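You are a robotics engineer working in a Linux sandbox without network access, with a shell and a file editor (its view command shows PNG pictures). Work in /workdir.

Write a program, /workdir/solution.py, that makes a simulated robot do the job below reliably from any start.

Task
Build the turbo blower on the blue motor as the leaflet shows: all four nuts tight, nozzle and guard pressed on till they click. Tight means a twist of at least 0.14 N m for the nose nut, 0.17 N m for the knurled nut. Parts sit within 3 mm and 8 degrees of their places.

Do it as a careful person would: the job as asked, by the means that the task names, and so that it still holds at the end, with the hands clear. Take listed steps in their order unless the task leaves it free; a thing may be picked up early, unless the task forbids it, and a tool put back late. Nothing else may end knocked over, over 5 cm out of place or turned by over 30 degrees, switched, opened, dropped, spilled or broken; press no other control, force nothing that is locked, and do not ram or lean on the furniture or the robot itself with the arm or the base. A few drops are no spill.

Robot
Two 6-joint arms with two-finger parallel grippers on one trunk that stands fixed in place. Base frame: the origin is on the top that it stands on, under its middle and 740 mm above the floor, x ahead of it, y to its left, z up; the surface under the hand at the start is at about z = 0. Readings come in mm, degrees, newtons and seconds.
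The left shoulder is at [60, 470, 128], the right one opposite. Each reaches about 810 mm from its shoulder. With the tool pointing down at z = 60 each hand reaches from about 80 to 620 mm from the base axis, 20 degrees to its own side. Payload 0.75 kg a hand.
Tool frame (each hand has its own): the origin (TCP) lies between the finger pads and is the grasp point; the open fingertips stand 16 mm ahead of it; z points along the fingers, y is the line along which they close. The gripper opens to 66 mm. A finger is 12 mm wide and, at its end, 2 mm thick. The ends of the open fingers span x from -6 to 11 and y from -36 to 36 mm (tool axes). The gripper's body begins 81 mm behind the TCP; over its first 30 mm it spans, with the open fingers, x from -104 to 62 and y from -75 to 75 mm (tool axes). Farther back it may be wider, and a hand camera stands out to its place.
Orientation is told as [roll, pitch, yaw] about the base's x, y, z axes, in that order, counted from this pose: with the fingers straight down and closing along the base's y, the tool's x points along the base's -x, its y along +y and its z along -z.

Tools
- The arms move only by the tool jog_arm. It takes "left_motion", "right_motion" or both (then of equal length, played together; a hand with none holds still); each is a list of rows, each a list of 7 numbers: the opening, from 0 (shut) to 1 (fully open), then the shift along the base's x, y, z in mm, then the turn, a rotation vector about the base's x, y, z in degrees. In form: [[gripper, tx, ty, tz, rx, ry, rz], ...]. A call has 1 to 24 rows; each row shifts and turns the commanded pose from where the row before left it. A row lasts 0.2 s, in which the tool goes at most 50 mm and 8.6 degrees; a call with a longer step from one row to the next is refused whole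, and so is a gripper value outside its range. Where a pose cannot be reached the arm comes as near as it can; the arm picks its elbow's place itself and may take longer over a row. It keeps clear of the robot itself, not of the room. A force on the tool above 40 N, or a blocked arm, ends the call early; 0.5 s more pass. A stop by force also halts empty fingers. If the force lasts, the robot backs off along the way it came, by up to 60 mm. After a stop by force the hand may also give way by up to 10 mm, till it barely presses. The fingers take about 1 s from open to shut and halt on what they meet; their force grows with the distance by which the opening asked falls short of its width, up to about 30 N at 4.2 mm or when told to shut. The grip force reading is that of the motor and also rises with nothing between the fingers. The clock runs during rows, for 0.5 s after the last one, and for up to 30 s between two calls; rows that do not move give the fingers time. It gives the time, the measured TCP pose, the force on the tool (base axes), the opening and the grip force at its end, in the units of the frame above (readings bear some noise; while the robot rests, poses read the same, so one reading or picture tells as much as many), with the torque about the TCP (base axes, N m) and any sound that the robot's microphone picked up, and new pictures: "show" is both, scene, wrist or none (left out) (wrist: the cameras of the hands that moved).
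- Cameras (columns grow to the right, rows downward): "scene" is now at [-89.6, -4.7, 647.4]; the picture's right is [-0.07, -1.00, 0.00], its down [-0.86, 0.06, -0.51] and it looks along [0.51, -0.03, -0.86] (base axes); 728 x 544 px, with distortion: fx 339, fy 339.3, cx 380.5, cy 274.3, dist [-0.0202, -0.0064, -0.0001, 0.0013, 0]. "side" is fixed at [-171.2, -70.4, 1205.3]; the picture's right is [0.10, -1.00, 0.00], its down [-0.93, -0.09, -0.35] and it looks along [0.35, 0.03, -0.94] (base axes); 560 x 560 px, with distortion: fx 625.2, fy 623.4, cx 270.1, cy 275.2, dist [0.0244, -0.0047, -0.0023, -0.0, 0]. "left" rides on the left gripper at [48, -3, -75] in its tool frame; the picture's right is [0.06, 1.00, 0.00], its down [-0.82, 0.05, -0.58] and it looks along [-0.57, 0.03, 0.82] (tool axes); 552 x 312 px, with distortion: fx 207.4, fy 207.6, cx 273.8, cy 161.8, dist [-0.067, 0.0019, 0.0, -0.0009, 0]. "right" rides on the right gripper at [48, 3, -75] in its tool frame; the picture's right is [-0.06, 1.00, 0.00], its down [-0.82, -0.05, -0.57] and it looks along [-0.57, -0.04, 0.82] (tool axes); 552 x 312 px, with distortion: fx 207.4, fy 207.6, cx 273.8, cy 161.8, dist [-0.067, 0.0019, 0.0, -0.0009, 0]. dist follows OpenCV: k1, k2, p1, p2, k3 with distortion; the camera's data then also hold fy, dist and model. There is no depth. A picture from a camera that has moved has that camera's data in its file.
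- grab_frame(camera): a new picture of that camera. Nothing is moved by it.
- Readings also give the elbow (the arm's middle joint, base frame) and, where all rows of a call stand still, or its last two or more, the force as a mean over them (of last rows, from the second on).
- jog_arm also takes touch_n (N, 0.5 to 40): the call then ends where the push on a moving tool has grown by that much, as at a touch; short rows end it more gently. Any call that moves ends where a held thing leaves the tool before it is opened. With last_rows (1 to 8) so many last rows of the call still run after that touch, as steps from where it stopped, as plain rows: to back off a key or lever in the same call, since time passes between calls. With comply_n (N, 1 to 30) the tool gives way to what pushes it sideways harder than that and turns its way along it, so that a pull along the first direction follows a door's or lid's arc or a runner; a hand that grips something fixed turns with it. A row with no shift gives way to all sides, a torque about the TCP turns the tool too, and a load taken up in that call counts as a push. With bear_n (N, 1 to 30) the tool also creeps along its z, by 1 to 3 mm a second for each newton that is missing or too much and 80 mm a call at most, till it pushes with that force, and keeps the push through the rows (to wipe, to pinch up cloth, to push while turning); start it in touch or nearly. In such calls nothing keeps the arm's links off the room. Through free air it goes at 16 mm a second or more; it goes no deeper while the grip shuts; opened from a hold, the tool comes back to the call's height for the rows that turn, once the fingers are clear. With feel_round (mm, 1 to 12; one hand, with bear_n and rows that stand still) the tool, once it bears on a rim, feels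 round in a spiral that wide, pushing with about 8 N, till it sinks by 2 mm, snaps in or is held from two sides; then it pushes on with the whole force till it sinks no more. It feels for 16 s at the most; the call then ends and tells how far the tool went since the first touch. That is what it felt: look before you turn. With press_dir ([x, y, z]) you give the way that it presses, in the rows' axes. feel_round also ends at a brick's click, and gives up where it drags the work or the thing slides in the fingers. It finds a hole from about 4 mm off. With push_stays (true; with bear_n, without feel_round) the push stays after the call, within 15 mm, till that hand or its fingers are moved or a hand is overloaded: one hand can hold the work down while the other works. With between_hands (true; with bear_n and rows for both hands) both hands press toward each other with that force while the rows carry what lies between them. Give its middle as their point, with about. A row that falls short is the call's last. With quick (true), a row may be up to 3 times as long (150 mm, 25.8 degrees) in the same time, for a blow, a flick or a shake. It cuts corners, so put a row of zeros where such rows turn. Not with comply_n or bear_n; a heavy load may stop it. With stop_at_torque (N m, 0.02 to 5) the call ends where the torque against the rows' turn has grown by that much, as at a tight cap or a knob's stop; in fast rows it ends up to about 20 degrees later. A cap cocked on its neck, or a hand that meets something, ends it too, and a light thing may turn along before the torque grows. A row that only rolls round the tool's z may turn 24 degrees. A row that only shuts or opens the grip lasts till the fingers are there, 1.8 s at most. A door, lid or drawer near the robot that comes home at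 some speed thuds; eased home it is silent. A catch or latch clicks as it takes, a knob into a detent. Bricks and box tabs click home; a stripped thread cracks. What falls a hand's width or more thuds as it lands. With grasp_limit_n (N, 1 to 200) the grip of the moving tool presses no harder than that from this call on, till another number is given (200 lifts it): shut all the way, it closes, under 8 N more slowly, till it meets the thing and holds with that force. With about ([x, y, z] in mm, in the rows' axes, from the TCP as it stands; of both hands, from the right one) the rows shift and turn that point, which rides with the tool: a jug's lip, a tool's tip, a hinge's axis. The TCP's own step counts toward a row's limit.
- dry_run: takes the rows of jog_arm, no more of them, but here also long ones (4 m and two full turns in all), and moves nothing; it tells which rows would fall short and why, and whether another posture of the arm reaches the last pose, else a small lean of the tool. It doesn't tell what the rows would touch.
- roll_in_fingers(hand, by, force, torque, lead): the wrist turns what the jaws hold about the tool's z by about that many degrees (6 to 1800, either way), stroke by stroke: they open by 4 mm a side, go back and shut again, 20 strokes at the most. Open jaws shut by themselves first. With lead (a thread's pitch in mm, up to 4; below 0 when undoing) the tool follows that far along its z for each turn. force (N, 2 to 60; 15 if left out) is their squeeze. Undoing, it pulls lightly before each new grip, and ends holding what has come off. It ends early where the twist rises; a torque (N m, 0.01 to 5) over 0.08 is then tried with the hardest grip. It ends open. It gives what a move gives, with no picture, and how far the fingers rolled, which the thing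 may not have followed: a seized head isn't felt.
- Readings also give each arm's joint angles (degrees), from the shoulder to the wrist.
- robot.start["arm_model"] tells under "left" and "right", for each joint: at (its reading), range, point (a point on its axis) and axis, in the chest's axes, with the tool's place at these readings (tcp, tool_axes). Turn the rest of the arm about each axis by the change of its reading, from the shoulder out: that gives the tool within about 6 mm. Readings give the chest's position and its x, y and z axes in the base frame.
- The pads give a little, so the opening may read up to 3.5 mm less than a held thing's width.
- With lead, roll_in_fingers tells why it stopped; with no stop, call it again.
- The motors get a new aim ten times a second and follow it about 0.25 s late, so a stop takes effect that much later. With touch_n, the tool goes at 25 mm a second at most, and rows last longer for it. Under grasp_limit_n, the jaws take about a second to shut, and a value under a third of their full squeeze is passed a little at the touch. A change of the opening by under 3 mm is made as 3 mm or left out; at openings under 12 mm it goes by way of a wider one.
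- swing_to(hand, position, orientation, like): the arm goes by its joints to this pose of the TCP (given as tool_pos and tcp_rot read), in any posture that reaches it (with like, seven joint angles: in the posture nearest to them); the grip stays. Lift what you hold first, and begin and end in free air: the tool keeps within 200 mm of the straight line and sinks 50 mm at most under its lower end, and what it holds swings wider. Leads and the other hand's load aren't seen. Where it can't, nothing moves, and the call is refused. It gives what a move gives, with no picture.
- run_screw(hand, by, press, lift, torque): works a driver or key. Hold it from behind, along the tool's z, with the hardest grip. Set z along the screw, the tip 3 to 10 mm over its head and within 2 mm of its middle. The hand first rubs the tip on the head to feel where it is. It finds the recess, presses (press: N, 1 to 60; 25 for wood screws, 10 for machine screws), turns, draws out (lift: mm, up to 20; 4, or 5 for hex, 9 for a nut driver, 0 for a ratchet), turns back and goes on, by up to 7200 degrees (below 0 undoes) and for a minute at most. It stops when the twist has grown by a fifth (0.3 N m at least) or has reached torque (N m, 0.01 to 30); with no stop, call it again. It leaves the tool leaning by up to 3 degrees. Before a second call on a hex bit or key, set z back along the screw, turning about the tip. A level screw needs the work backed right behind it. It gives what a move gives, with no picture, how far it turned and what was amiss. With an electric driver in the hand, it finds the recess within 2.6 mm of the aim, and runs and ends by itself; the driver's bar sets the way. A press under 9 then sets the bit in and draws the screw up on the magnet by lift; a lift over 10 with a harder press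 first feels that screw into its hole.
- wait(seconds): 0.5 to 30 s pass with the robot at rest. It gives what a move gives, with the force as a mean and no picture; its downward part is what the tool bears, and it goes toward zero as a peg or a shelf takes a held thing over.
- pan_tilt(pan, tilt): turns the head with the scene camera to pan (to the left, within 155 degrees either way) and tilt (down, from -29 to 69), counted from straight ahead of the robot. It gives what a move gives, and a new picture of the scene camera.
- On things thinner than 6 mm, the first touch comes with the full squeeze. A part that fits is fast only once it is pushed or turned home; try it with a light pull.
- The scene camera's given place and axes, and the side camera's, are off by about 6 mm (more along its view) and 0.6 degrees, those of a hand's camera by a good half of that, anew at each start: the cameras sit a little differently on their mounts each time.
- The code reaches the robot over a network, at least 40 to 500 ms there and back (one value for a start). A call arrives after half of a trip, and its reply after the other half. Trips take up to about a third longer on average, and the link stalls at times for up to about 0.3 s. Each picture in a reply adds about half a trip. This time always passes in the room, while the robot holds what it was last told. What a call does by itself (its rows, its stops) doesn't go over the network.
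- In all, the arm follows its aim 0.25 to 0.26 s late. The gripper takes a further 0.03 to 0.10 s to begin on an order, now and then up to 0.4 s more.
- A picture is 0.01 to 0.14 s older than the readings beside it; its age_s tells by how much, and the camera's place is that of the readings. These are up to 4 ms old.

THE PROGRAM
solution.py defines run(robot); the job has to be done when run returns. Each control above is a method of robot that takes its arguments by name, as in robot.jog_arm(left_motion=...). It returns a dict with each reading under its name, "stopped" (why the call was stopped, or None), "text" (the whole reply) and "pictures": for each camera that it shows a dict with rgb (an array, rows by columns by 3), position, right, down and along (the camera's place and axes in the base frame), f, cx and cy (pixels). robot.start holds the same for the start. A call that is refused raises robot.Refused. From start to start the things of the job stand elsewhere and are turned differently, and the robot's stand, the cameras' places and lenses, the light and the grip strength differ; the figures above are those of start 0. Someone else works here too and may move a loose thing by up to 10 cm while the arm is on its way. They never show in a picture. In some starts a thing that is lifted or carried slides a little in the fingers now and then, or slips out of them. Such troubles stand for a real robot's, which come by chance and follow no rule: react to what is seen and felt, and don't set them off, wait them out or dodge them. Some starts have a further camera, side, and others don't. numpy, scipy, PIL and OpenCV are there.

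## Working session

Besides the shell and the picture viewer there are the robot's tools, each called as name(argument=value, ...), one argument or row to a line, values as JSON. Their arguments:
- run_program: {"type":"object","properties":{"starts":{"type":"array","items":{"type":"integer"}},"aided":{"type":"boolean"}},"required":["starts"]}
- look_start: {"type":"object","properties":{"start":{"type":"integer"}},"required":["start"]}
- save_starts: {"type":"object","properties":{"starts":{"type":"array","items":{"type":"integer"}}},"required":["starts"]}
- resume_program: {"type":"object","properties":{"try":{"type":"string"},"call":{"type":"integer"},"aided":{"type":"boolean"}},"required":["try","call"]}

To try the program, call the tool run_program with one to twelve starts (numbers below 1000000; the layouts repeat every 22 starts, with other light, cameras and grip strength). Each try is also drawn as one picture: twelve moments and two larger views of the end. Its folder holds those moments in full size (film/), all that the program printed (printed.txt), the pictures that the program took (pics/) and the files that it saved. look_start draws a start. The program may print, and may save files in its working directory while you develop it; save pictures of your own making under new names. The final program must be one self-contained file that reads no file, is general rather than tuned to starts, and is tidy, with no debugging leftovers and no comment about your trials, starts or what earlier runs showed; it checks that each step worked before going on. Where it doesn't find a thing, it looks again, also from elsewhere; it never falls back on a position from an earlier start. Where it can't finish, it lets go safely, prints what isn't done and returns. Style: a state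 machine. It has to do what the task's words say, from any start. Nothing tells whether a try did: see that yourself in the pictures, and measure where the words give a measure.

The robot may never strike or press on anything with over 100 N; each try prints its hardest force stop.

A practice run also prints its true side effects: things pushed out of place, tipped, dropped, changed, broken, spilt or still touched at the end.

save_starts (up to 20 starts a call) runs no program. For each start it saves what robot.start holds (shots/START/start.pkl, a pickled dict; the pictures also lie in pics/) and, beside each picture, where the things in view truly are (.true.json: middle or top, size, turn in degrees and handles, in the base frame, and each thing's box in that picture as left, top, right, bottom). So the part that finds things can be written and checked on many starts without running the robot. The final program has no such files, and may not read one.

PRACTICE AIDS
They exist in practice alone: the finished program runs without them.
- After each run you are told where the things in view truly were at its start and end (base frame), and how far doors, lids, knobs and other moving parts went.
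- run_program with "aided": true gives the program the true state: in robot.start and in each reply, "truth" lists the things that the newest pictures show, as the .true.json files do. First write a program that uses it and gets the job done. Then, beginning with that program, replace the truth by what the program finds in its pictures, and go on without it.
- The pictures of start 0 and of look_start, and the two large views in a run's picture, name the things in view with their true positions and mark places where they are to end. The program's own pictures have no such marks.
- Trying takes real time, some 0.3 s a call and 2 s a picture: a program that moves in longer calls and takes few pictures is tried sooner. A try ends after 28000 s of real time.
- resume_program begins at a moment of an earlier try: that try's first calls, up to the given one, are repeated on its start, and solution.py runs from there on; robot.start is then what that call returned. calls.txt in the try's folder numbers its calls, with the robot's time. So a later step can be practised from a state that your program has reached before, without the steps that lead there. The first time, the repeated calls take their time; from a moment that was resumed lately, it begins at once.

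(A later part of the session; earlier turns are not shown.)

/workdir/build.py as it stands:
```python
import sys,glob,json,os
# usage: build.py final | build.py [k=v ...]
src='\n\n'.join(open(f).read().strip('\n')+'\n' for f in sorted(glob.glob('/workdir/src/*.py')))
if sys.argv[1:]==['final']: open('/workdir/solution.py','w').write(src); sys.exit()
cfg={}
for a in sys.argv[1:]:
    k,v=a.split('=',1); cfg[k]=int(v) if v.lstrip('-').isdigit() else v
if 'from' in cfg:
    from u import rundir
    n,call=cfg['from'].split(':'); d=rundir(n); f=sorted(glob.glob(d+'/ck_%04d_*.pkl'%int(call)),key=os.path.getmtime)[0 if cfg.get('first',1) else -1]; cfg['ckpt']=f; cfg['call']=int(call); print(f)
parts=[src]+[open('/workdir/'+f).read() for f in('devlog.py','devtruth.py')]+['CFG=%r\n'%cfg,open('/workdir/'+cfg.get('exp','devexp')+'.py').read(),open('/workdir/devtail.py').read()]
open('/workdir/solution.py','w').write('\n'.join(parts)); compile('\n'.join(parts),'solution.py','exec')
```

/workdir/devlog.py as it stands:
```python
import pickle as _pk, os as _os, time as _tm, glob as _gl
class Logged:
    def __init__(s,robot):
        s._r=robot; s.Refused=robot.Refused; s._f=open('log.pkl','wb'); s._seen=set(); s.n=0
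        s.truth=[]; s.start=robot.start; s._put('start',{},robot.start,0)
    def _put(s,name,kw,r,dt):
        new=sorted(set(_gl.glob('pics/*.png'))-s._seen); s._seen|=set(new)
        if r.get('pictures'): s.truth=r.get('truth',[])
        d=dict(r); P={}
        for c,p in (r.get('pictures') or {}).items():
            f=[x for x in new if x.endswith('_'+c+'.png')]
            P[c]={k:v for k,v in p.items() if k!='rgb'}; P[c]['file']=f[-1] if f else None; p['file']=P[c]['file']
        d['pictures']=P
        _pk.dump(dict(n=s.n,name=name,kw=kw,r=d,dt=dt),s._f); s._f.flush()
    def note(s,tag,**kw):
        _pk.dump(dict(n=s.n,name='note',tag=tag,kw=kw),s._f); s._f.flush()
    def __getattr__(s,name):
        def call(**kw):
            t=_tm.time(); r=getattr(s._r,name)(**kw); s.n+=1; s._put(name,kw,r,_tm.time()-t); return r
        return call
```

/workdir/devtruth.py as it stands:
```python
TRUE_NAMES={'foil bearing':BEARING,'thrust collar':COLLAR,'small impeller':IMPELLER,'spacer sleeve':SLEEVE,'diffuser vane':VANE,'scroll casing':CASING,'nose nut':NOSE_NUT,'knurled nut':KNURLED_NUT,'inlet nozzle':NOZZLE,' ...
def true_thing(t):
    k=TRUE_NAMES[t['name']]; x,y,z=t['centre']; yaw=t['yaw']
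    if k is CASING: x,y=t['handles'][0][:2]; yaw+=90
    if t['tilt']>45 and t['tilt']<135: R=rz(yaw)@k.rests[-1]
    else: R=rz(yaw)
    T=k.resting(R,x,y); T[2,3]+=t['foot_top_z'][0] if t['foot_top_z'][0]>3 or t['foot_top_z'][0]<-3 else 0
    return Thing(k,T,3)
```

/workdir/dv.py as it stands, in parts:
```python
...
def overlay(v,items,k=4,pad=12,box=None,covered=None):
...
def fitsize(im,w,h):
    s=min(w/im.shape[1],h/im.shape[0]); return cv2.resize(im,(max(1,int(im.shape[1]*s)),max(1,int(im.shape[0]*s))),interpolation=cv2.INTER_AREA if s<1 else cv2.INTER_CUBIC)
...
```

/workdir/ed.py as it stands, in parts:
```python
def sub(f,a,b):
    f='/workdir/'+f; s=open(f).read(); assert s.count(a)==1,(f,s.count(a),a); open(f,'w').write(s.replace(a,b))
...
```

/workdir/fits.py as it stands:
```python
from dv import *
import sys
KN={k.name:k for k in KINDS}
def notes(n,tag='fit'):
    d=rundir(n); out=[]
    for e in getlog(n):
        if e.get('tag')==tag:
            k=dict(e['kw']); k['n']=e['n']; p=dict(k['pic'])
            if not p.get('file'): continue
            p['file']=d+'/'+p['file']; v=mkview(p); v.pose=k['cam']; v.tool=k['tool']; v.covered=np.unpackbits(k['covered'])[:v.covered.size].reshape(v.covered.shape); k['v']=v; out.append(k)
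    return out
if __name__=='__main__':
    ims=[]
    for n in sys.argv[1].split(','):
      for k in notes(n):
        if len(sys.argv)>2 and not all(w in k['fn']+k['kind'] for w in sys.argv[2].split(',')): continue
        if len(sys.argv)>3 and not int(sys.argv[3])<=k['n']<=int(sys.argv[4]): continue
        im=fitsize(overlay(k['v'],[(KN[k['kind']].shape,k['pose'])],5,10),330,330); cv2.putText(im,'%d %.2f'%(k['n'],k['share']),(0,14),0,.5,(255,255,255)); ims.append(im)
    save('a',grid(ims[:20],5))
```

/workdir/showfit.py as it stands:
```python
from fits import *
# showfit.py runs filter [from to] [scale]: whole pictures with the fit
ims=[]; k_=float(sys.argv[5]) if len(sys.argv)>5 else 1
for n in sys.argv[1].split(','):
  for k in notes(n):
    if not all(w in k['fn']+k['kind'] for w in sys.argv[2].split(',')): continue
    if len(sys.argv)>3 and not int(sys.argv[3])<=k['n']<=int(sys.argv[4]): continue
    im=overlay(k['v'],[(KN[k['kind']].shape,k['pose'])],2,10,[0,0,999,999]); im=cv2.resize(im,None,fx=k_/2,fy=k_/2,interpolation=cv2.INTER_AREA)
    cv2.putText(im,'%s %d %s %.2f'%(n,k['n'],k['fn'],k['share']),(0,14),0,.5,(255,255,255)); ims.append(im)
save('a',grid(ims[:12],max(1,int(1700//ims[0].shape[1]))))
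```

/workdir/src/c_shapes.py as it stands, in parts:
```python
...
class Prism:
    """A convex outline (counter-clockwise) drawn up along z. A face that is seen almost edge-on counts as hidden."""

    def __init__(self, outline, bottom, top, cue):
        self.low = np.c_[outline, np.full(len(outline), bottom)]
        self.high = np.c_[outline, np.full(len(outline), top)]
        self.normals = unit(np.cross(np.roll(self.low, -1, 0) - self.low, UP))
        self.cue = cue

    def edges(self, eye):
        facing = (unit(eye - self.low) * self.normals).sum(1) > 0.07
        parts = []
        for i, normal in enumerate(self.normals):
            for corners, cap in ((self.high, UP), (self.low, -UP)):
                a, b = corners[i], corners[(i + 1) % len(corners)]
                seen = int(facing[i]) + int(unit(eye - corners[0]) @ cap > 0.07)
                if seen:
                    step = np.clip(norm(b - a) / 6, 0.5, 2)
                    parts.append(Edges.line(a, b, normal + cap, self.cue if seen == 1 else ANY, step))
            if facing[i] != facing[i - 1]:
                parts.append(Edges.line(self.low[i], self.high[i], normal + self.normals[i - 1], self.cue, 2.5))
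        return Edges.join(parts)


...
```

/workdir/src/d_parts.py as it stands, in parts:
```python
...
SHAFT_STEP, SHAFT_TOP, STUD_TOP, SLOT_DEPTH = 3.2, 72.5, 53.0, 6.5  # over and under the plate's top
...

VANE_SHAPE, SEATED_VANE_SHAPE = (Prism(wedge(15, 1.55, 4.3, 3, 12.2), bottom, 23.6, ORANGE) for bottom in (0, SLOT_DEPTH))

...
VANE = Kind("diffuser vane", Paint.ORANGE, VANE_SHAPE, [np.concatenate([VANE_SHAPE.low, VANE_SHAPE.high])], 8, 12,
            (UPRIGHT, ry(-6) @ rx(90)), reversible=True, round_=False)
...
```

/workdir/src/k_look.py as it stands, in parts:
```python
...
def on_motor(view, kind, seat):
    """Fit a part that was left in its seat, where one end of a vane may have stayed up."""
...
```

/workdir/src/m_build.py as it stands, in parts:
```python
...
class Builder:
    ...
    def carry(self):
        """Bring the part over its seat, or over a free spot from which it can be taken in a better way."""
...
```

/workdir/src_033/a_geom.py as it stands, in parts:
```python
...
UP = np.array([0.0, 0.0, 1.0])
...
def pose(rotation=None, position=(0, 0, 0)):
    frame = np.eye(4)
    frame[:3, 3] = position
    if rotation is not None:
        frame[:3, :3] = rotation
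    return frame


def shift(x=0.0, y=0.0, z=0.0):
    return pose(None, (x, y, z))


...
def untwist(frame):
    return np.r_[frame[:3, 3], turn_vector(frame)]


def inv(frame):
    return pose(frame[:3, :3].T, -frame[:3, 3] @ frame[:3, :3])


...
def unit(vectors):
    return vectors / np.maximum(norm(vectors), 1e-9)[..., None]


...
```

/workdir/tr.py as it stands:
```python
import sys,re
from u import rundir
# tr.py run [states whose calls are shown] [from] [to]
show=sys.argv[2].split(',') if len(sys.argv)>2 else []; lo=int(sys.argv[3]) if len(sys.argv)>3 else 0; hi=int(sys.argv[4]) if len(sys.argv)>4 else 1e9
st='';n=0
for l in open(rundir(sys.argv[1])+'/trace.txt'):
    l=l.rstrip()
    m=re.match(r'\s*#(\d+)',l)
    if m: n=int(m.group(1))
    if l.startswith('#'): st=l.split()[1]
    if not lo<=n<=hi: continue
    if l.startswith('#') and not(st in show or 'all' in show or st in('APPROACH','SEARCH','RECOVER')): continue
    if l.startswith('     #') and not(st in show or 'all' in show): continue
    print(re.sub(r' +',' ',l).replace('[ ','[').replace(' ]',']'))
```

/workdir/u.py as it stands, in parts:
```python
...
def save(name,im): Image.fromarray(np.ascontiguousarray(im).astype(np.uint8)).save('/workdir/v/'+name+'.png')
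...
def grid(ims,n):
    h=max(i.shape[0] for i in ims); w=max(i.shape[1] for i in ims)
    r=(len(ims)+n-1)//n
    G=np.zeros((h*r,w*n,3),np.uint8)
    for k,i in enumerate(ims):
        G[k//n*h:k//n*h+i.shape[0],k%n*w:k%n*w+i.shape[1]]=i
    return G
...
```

resume_program(
  try="runs/033_start2",
  call=146,
  aided=true,
)

```text
start 2: the program ran to its end; ended at 467 s after 23 calls; force stops 0; side effects: none; picture: runs/034_start2/film.png
truly, at the start (base frame, mm): foil bearing middle [191.0, 250.0, 11.0], turned -141.0 degrees; thrust collar middle [276.0, 487.0, 8.0], turned 101.0 degrees; small impeller middle [-37.0, 239.0, 23.0], turned 121.0 degrees; spacer sleeve middle [467.0, 223.0, 8.0], turned 94.0 degrees; diffuser vane middle [269.0, 176.0, 12.0], turned -146.0 degrees; diffuser vane middle [398.0, 163.0, 12.0], turned -48.0 degrees; diffuser vane middle [391.0, 346.0, 12.0], turned 109.0 degrees; diffuser vane middle [241.0, 341.0, 12.0], turned -61.0 degrees; diffuser vane middle [462.0, 464.0, 12.0], turned -180.0 degrees; diffuser vane middle [92.0, 44.0, 12.0], turned -143.0 degrees; diffuser vane middle [348.0, 170.0, 12.0], turned 146.0 degrees; scroll casing middle [386.0, -131.0, 35.0], turned 80.0 degrees; nose nut middle [338.0, -301.0, 10.0], turned 150.0 degrees; knurled nut middle [158.0, -306.0, 9.0], turned 104.0 degrees; knurled nut middle [144.0, -127.0, 9.0], turned -35.0 degrees; knurled nut middle [202.0, -113.0, 9.0], turned 161.0 degrees
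truly, at the end (base frame, mm): foil bearing middle [270.0, 51.0, 59.0], turned -145.0 degrees; thrust collar middle [270.0, 50.0, 78.0], turned -19.0 degrees; small impeller middle [-37.0, 239.0, 23.0], turned 121.0 degrees; spacer sleeve middle [467.0, 223.0, 8.0], turned 94.0 degrees; diffuser vane middle [269.0, 176.0, 12.0], turned -146.0 degrees; diffuser vane middle [219.0, 61.0, 88.0], turned -132.0 degrees; diffuser vane middle [230.0, 17.0, 90.0], turned -81.0 degrees; diffuser vane middle [247.0, 97.0, 88.0], turned 176.0 degrees; diffuser vane middle [462.0, 464.0, 12.0], turned -180.0 degrees; diffuser vane middle [311.0, 18.0, 88.0], turned 21.0 degrees; diffuser vane middle [348.0, 170.0, 12.0], turned 146.0 degrees; scroll casing middle [386.0, -131.0, 35.0], turned 80.0 degrees; nose nut middle [338.0, -301.0, 10.0], turned 150.0 degrees; knurled nut middle [158.0, -306.0, 9.0], turned 104.0 degrees; knurled nut middle [144.0, -127.0, 9.0], turned -35.0 degrees; knurled nut middle [202.0, -113.0, 9.0], turned 161.0 degrees
end NEXT left 12 built 6 calls 169 [] 0
```

```bash
cd /workdir && python tr.py 34_2 CHECK,PRESS | grep -v "in_hand\|sharpen\|examine" | cut -c1-210; python showfit.py 34_2 on_motor
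```

```text
#146 CHECK diffuser vane left 14 cpu 0
 #147 l rows 9 w 65.8 gf 0 F [2. -18. 1.] at [151. -9. 140.]
 on_motor diffuser vane share 0.65 n 53 seen 1.00 [0.3 -0.1 1.1 -0.7 2.7 1.8] at [231. 17.3 88.9] TRUE c[230. 17. 90.] z[76. 104.] yaw -81 tilt 9
#148 APPROACH diffuser vane left 13 cpu 2
#168 CHECK diffuser vane left 13 cpu 3
 #169 l rows 8 w 66.0 gf 0 F [2. -17. 2.] at [136. 76. 130.]
 on_motor diffuser vane share 0.84 n 64 seen 1.00 [0.7 1.1 -0.1 1.6 -0.9 -0.1] at [220.8 61.2 87.7] TRUE c[219. 61. 88.] z[76. 100.] yaw -132 tilt 0
```

View /workdir/v/a.png

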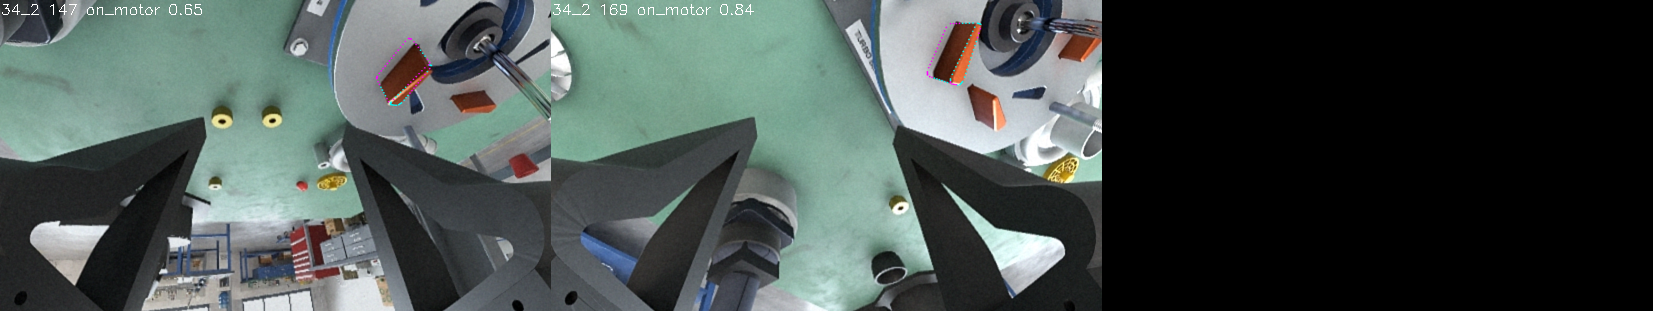

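```bash
cd /workdir && python - <<'E'
from ed import *
sub('src/c_shapes.py','''    """A convex outline (counter-clockwise) drawn up along z. A face that is seen almost edge-on counts as hidden."""

    def __init__(self, outline, bottom, top, cue):
        self.low = np.c_[outline, np.full(len(outline), bottom)]
''','''    """A convex outline (counter-clockwise) drawn up along z from 0, or from a height under which it is out of sight.
    A face that is seen almost edge-on counts as hidden."""

    def __init__(self, outline, bottom, top, cue):
        self.low = np.c_[outline, np.full(len(outline), bottom)]
''')
sub('src/c_shapes.py','''            for corners, cap in ((self.high, UP), (self.low, -UP)):
''','''            for corners, cap in ((self.high, UP), (self.low, -UP))[:1 if self.low[0, 2] else 2]:
''')
sub('src/d_parts.py','for bottom in (0, SLOT_DEPTH))','for bottom in (0, SLOT_DEPTH + 2))')
E
cat > t6.py <<'E'
from fits import *
np.set_printoptions(precision=1,suppress=True,linewidth=200)
ims=[]
for k in notes(sys.argv[1]):
    if k['fn']=='on_motor' and 'vane' in k['kind']:
        f=on_motor(k['v'],VANE,k['ref']); print(k['n'],f.share,untwist(inv(k['ref']@shift(z=12))@f.pose@shift(z=12)),unit(carry(inv(k['ref']),k['cam'][:3,3])-(0,0,20)).round(2).tolist())
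        ims.append(fitsize(overlay(k['v'],[(SEATED_VANE_SHAPE,f.pose)],6,14),500,500))
save('a',grid(ims,3))
E
python t6.py 34_2; python vt.py | head -9 | cut -c1-200
```

```text
147 0.9821428571428571 [0.9 0.2 2.  1.1 8.9 0.3] [-0.37, -0.7, 0.61]
169 0.8035714285714286 [ 0.6  0.5 -0.   0.9 -1.2 -0.2] [0.03, -0.64, 0.77]
0 good 90 mean [-0.3  0.1  0.4  0.1  0.8  0.1] sd [1.1 0.4 1.7 0.7 7.4 0.9] |tilt| pct [ 0.   0.3  3.1 16.3 19.8] share [0.17, 0.72, 0.88]
0 bad 9 mean [ 1.2  0.2  1.2  0.4  7.  -0.1] sd [0.6 0.2 1.4 0.9 8.9 1. ] |tilt| pct [ 6.6  6.8 10.4 16.3 18.6] share [0.64, 0.66, 0.87]
0.2 good 49 mean [-0.3 -0.  -0.8  0.3  0.7  0.2] sd [0.5 0.3 0.8 0.8 2.6 0.6] |tilt| pct [ 0.1  0.1  1.7  4.6 10.7] share [0.79, 0.83, 0.96]
0.2 bad 4 mean [ 0.9 -0.1 -0.1  0.4 11.2 -0. ] sd [0.3 0.5 0.3 0.6 5.6 0.4] |tilt| pct [ 7.2  7.3  8.4 19.  20.8] share [0.75, 0.78, 0.95]
0.4 good 34 mean [-0.1  0.1 -1.3 -0.3  1.3 -0.4] sd [0.3 0.2 0.5 0.8 1.4 0.7] |tilt| pct [0.  0.2 1.4 4.  4.7] share [0.62, 0.68, 0.93]
0.55 good 23 mean [ 0.   0.  -1.4 -0.8 -0.2 -0.1] sd [0.4 0.3 0.6 0.7 1.2 0.6] |tilt| pct [0.1 0.2 0.5 3.  3.2] share [0.48, 0.57, 0.95]
0.55 bad 1 mean [ 0.2 -0.3  1.5  1.1 13.  -0.4] sd [0. 0. 0. 0. 0. 0.] |tilt| pct [13. 13. 13. 13. 13.] share [0.71, 0.71, 0.71]
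0.7 good 11 mean [ 0.2 -0.  -0.7  0.1 -1.   0.1] sd [0.4 0.1 1.  1.6 3.  0.3] |tilt| pct [0.  0.  0.7 6.3 9.1] share [0.0, 0.01, 0.73]
(0, 175, 9) [-0.57, -0.05, 0.82] [ 0.7  0.5  1.6 -1.  18.6 -0.9] 0.87
```

View /workdir/v/a.png

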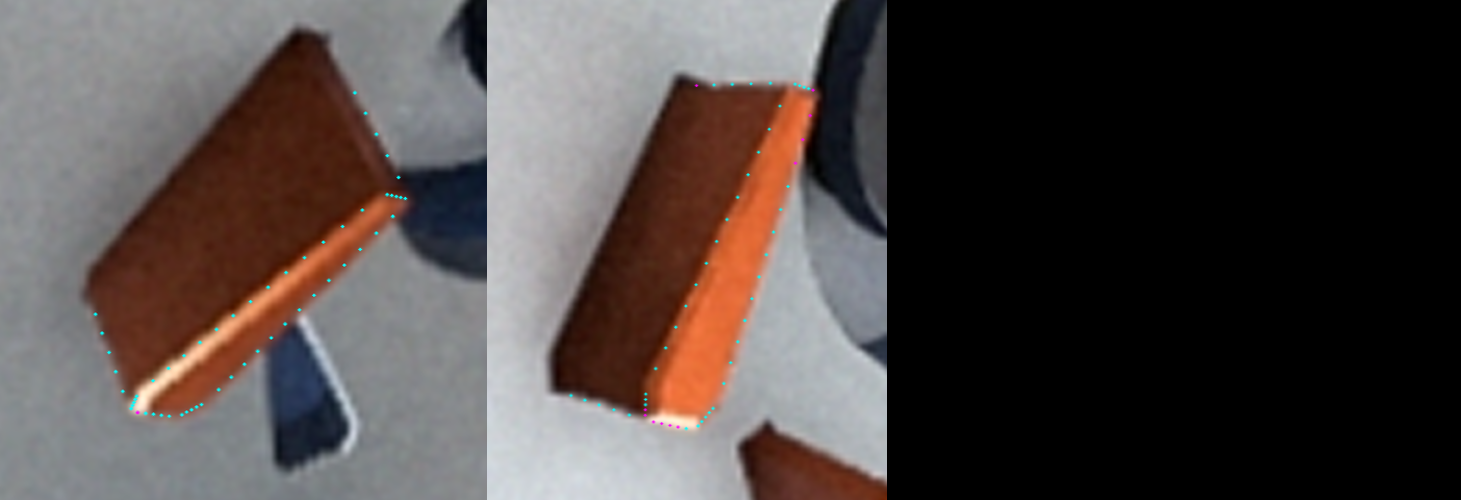

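```bash
cd /workdir && python build.py from=33_2:146
```

```text
/workdir/runs/033_start2/ck_0146_CHECK.pkl
```

resume_program(
  try="runs/033_start2",
  call=146,
  aided=true,
)

```text
start 2: the program ran to its end; ended at 1833 s after 553 calls; force stops 0; side effects: none; picture: runs/035_start2/film.png
truly, at the start (base frame, mm): foil bearing middle [191.0, 250.0, 11.0], turned -141.0 degrees; thrust collar middle [276.0, 487.0, 8.0], turned 101.0 degrees; small impeller middle [-37.0, 239.0, 23.0], turned 121.0 degrees; spacer sleeve middle [467.0, 223.0, 8.0], turned 94.0 degrees; diffuser vane middle [269.0, 176.0, 12.0], turned -146.0 degrees; diffuser vane middle [398.0, 163.0, 12.0], turned -48.0 degrees; diffuser vane middle [391.0, 346.0, 12.0], turned 109.0 degrees; diffuser vane middle [241.0, 341.0, 12.0], turned -61.0 degrees; diffuser vane middle [462.0, 464.0, 12.0], turned -180.0 degrees; diffuser vane middle [92.0, 44.0, 12.0], turned -143.0 degrees; diffuser vane middle [348.0, 170.0, 12.0], turned 146.0 degrees; scroll casing middle [386.0, -131.0, 35.0], turned 80.0 degrees; nose nut middle [338.0, -301.0, 10.0], turned 150.0 degrees; knurled nut middle [158.0, -306.0, 9.0], turned 104.0 degrees; knurled nut middle [144.0, -127.0, 9.0], turned -35.0 degrees; knurled nut middle [202.0, -113.0, 9.0], turned 161.0 degrees
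truly, at the end (base frame, mm): thrust collar middle [270.0, 50.0, 78.0], turned -19.0 degrees; small impeller middle [270.0, 50.0, 108.0], turned 0.0 degrees; spacer sleeve middle [270.0, 50.0, 138.0], turned -149.0 degrees; diffuser vane middle [270.0, -2.0, 88.0], turned -31.0 degrees; diffuser vane middle [220.0, 62.0, 88.0], turned -133.0 degrees; diffuser vane middle [247.0, 97.0, 88.0], turned 176.0 degrees; diffuser vane middle [293.0, 96.0, 88.0], turned 124.0 degrees; diffuser vane middle [321.0, 61.0, 88.0], turned 73.0 degrees; scroll casing middle [266.0, 41.0, 119.0], turned -90.0 degrees; nose nut middle [270.0, 50.0, 158.0], turned 68.0 degrees; knurled nut middle [209.0, 102.0, 131.0], turned 67.0 degrees; knurled nut middle [291.0, -27.0, 131.0], turned 80.0 degrees; knurled nut middle [335.0, 96.0, 131.0], turned 159.0 degrees; inlet nozzle middle [270.0, 49.0, 163.0], turned 165.0 degrees; inlet guard middle [270.0, 49.0, 185.0], turned -177.0 degrees; leaflet middle [600.0, 293.0, 133.0], turned -89.0 degrees
end DONE left 0 built 18 calls 699 [] 0
```

```bash
cd /workdir && python tr.py 35_2 PRESS 146 165 | cut -c1-200| head -16; grep "on_motor" runs/035_start2/trace.txt | cut -c1-200 | tail -19; grep -c snap runs/035_start2/trace.txt
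```

```text
 on_motor diffuser vane share 0.93 n 52 seen 1.00 [-1. 0.4 2.1 1.1 8.9 0.2] at [231.2 17.3 89.8] TRUE c[230. 17. 90.] z[76. 104.] yaw -81 tilt 9
#147 PRESS diffuser vane left 14 cpu 1
 #148 l rows 11 w 1.9 gf 0 F [-6. 19. -6.] tips [-0.9 -1.4 44.5] tilt 0
 #149 l rows 3 w 1.9 gf 0 F [1. -4. 6.] tips [-0.2 -1.4 37.7] tilt 0
 #150 l rows 2 w 1.9 gf 0 F [-5. 15. -3.] tips [-0.7 0.1 35.6] tilt 0
 #151 l rows 6 w 1.9 gf 0 F [1. -3. 6.] tips [-0.4 0. 25.4] tilt 0
 #152 l rows 6 w 2.0 gf 0 F [-3. 7. 6.] tips [-1.3 0. 23.2] tilt 0
 #153 l rows 6 w 1.8 gf 0 F [-5. 14. 12.] tips [-1. -0.1 23.2] tilt 0
 #154 l rows 6 w 1.9 gf 0 F [-2. 5. 19.] tips [-0.8 -0.1 23.2] tilt 0
 #155 l rows 6 w 1.9 gf 0 F [-6. 17. 19.] tips [-0.6 -0.1 23.5] tilt 0
 on_motor diffuser vane share 0.96 n 54 seen 1.00 [-0.7 0.1 -0.1 1.1 -1.3 -0.8] at [230.6 19.1 87.7] TRUE c[229. 18. 88.] z[76. 100.] yaw -81 tilt 0
#158 APPROACH diffuser vane left 13 cpu 2
 examine diffuser vane share 0.81 n 54 seen 1.00 [0.3 -0.6 -0.4 -0. -0.1 -3.4] at [397.6 163.8 11.4] TRUE c[398. 163. 12.] z[0. 24.] yaw -48 tilt 0
 sharpen diffuser vane share 0.87 n 58 seen 1.00 [-0.3 0.2 -0.5 -0. 0. -0.2] at [397.6 164.1 10.8] TRUE c[398. 163. 12.] z[0. 24.] yaw -48 tilt 0
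 in_hand diffuser vane share 0.72 n 48 seen 1.00 [-0.8 -0.2 -0.3 -0.2 -0.2 0.] near 0.72 far 0.87 [0. 0.2 -2.9 -0.1 -0.4 1.4] at [396.8 165.7 64.3] TRUE c[396. 164. 65.] z[53. 77.] yaw -48 tilt 1
   on_motor diffuser vane share 0.93 n 52 seen 1.00 [-1.   0.4  2.1  1.1  8.9  0.2]  at [231.2  17.3  89.8] TRUE c[230.  17.  90.] z[ 76. 104.] yaw -81 tilt 9
   on_motor diffuser vane share 0.96 n 54 seen 1.00 [-0.7  0.1 -0.1  1.1 -1.3 -0.8]  at [230.6  19.1  87.7] TRUE c[229.  18.  88.] z[ 76. 100.] yaw -81 tilt 0
   on_motor diffuser vane share 0.75 n 42 seen 1.00 [ 0.2  0.2 -0.4  0.8 -1.3 -0.8]  at [220.8  62.1  87.4] TRUE c[220.  62.  88.] z[ 76. 100.] yaw -133 tilt 0
   on_motor diffuser vane share 0.91 n 51 seen 1.00 [ 0.4 -0.2 -1.  -1.  -0.6  0.5]  at [322.1  62.6  86.8] TRUE c[321.  61.  88.] z[ 76. 100.] yaw 73 tilt 0
   on_motor diffuser vane share 0.84 n 47 seen 1.00 [-0.6  0.2 -1.9 -0.7 -0.3 -0.6]  at [294.   96.8  85.9] TRUE c[293.  96.  88.] z[ 76. 100.] yaw 124 tilt 0
   on_motor diffuser vane share 0.96 n 54 seen 1.00 [ 0.9  0.3 -1.1 -1.  -1.1 -0.5]  at [272.3  -1.3  86.7] TRUE c[270.  -2.  88.] z[ 76. 100.] yaw -31 tilt 0
   on_motor impeller share 0.86 n 112 seen 0.86 [-0.3  0.7 -0.9 -0.2 -0.6 -0. ] near 0.86 far 0.87 [-0.2  0.7 -1.3 -0.2 -0.7  0. ] at [272.3  50.7 107.1] TRUE c[270.  50. 108.] z[ 86. 131.] yaw 2 tilt
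   on_motor spacer sleeve share 0.58 n 47 seen 1.00 [ 0.  -0.1 -0.1  0.1  0.1  0. ] near 0.58 far 0.62 [-0.3 -0.3 -1.   0.2  0.2  0. ] at [271.5  50.8 137.7] TRUE c[270.  50. 138.] z[131. 146.] yaw -1
   on_motor nose nut share 0.80 n 40 seen 1.00 [-0.7  0.6 -0.1  0.1 -0.1 -0. ] near 0.80 far 0.88 [-0.6  0.8 -1.7  0.2  0.3  0. ] at [272.3  50.8 158.4] TRUE c[270.  50. 158.] z[145. 171.] yaw 68 tilt
   on_motor scroll casing share 0.81 n 316 seen 0.95 [ 0.2 -1.1 -0.8 -0.3  0.2  0.1] near 0.81 far 0.82 [ 0.2 -1.1 -0.8 -0.3  0.2  0.1] at [271.7  49.7 118.2] TRUE c[266.  41. 119.] z[ 84. 154.] yaw -
   on_motor knurled nut share 0.80 n 80 seen 1.00 [-0.2 -0.9 -0.2  0.3 -0.1  0. ] near 0.80 far 0.79 [-0.3 -0.9 -0.5  0.4 -0.1 -0. ] at [293.  -26.3 130.7] TRUE c[291. -27. 131.] z[122. 140.] yaw 80 t
   on_motor knurled nut share 0.78 n 78 seen 1.00 [ 0.1  0.8 -0.5 -0.4  0.3 -0. ] near 0.78 far 0.81 [-0.4  0.4 -1.5 -0.8  0.8  0. ] at [337.6  97.1 130.4] TRUE c[335.  96. 131.] z[122. 140.] yaw 159 
   on_motor knurled nut share 0.80 n 80 seen 1.00 [ 0.1  0.1 -0.7  0.2 -0.3  0. ] near 0.80 far 0.78 [-0.3  0.2 -2.1  0.5 -0.9  0. ] at [210.2 102.1 130.1] TRUE c[209. 102. 131.] z[122. 140.] yaw 67 t
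   on_motor nozzle share 0.90 n 253 seen 1.00 [ 0.7  1.4  0.2 -0.  -0.1  0. ] near 0.90 far 0.90 [ 0.7  1.4  0.2  0.  -0.1  0. ] at [271.1  49.2 162.3] TRUE c[270.  49. 164.] z[146. 181.] yaw 165 tilt
   on_motor nozzle share 0.90 n 200 seen 0.81 [-0.4  0.8 -0.   0.2 -0.8  0. ] near 0.90 far 0.90 [-0.4  0.8  0.   0.2 -0.8  0. ] at [272.2  50.1 161.2] TRUE c[270.  49. 163.] z[145. 180.] yaw 165 tilt
   on_motor guard share 0.80 n 100 seen 0.79 [ 0.2 -0.5 -0.2 -0.1  0.9  0. ] near 0.80 far 0.81 [ 0.2 -0.5 -0.1 -0.1  1.1 -0. ] at [271.8  50.2 187.5] TRUE c[270.  50. 186.] z[174. 198.] yaw -176 tilt
   on_motor guard share 0.90 n 94 seen 0.65 [ 0.2 -0.7  0.6  0.6 -0.8  0. ] near 0.90 far 0.90 [ 0.2 -0.7  0.9  0.8 -1.1 -0. ] at [271.4  49.8 185.4] TRUE c[270.  49. 185.] z[173. 197.] yaw -177 tilt 
2
```

View /workdir/runs/035_start2/film.png

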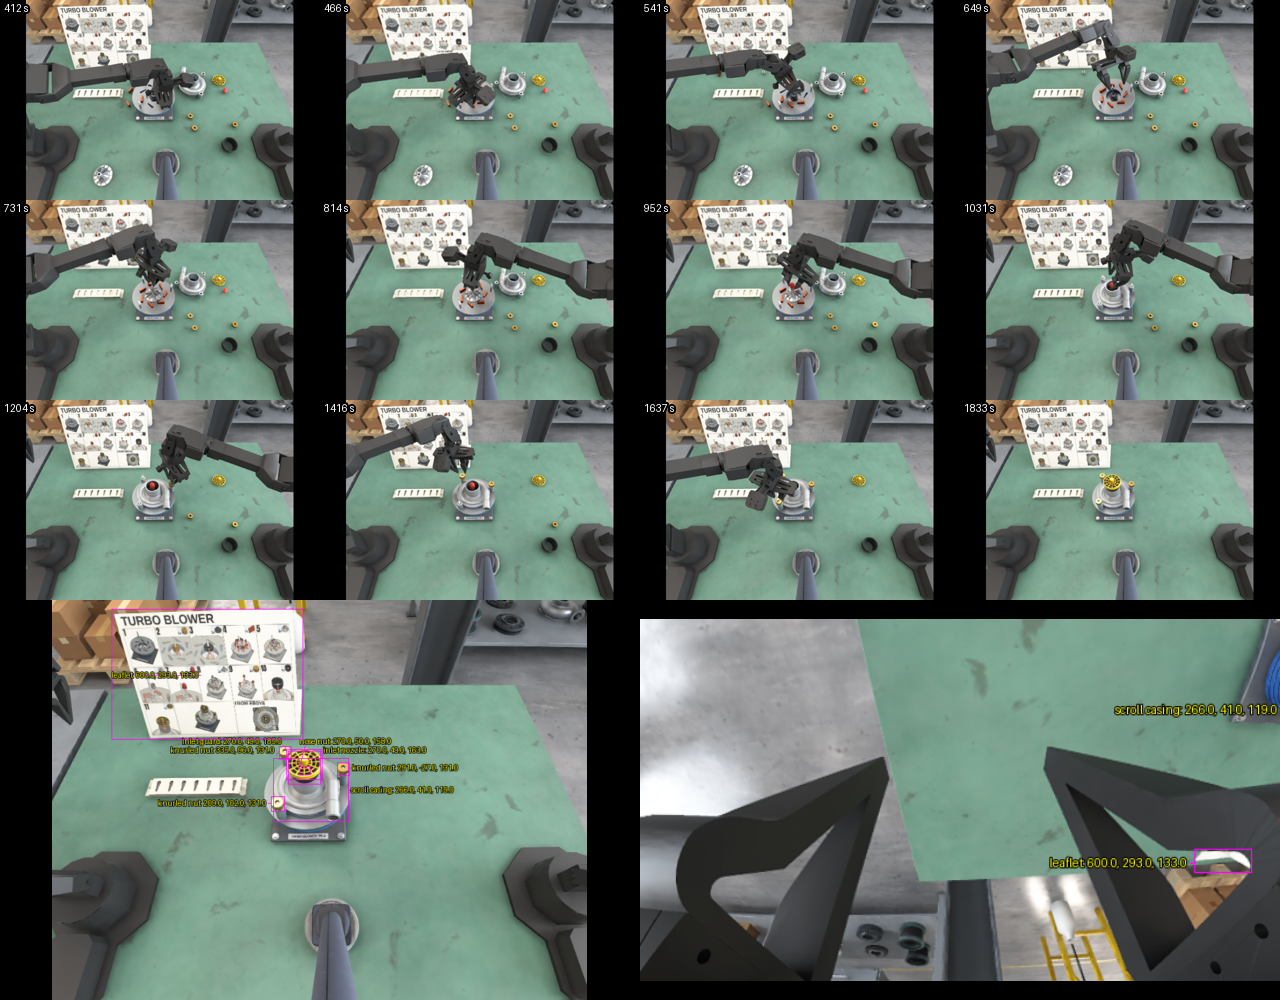

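```bash
cd /workdir && python build.py
```

```text
(no output)
```

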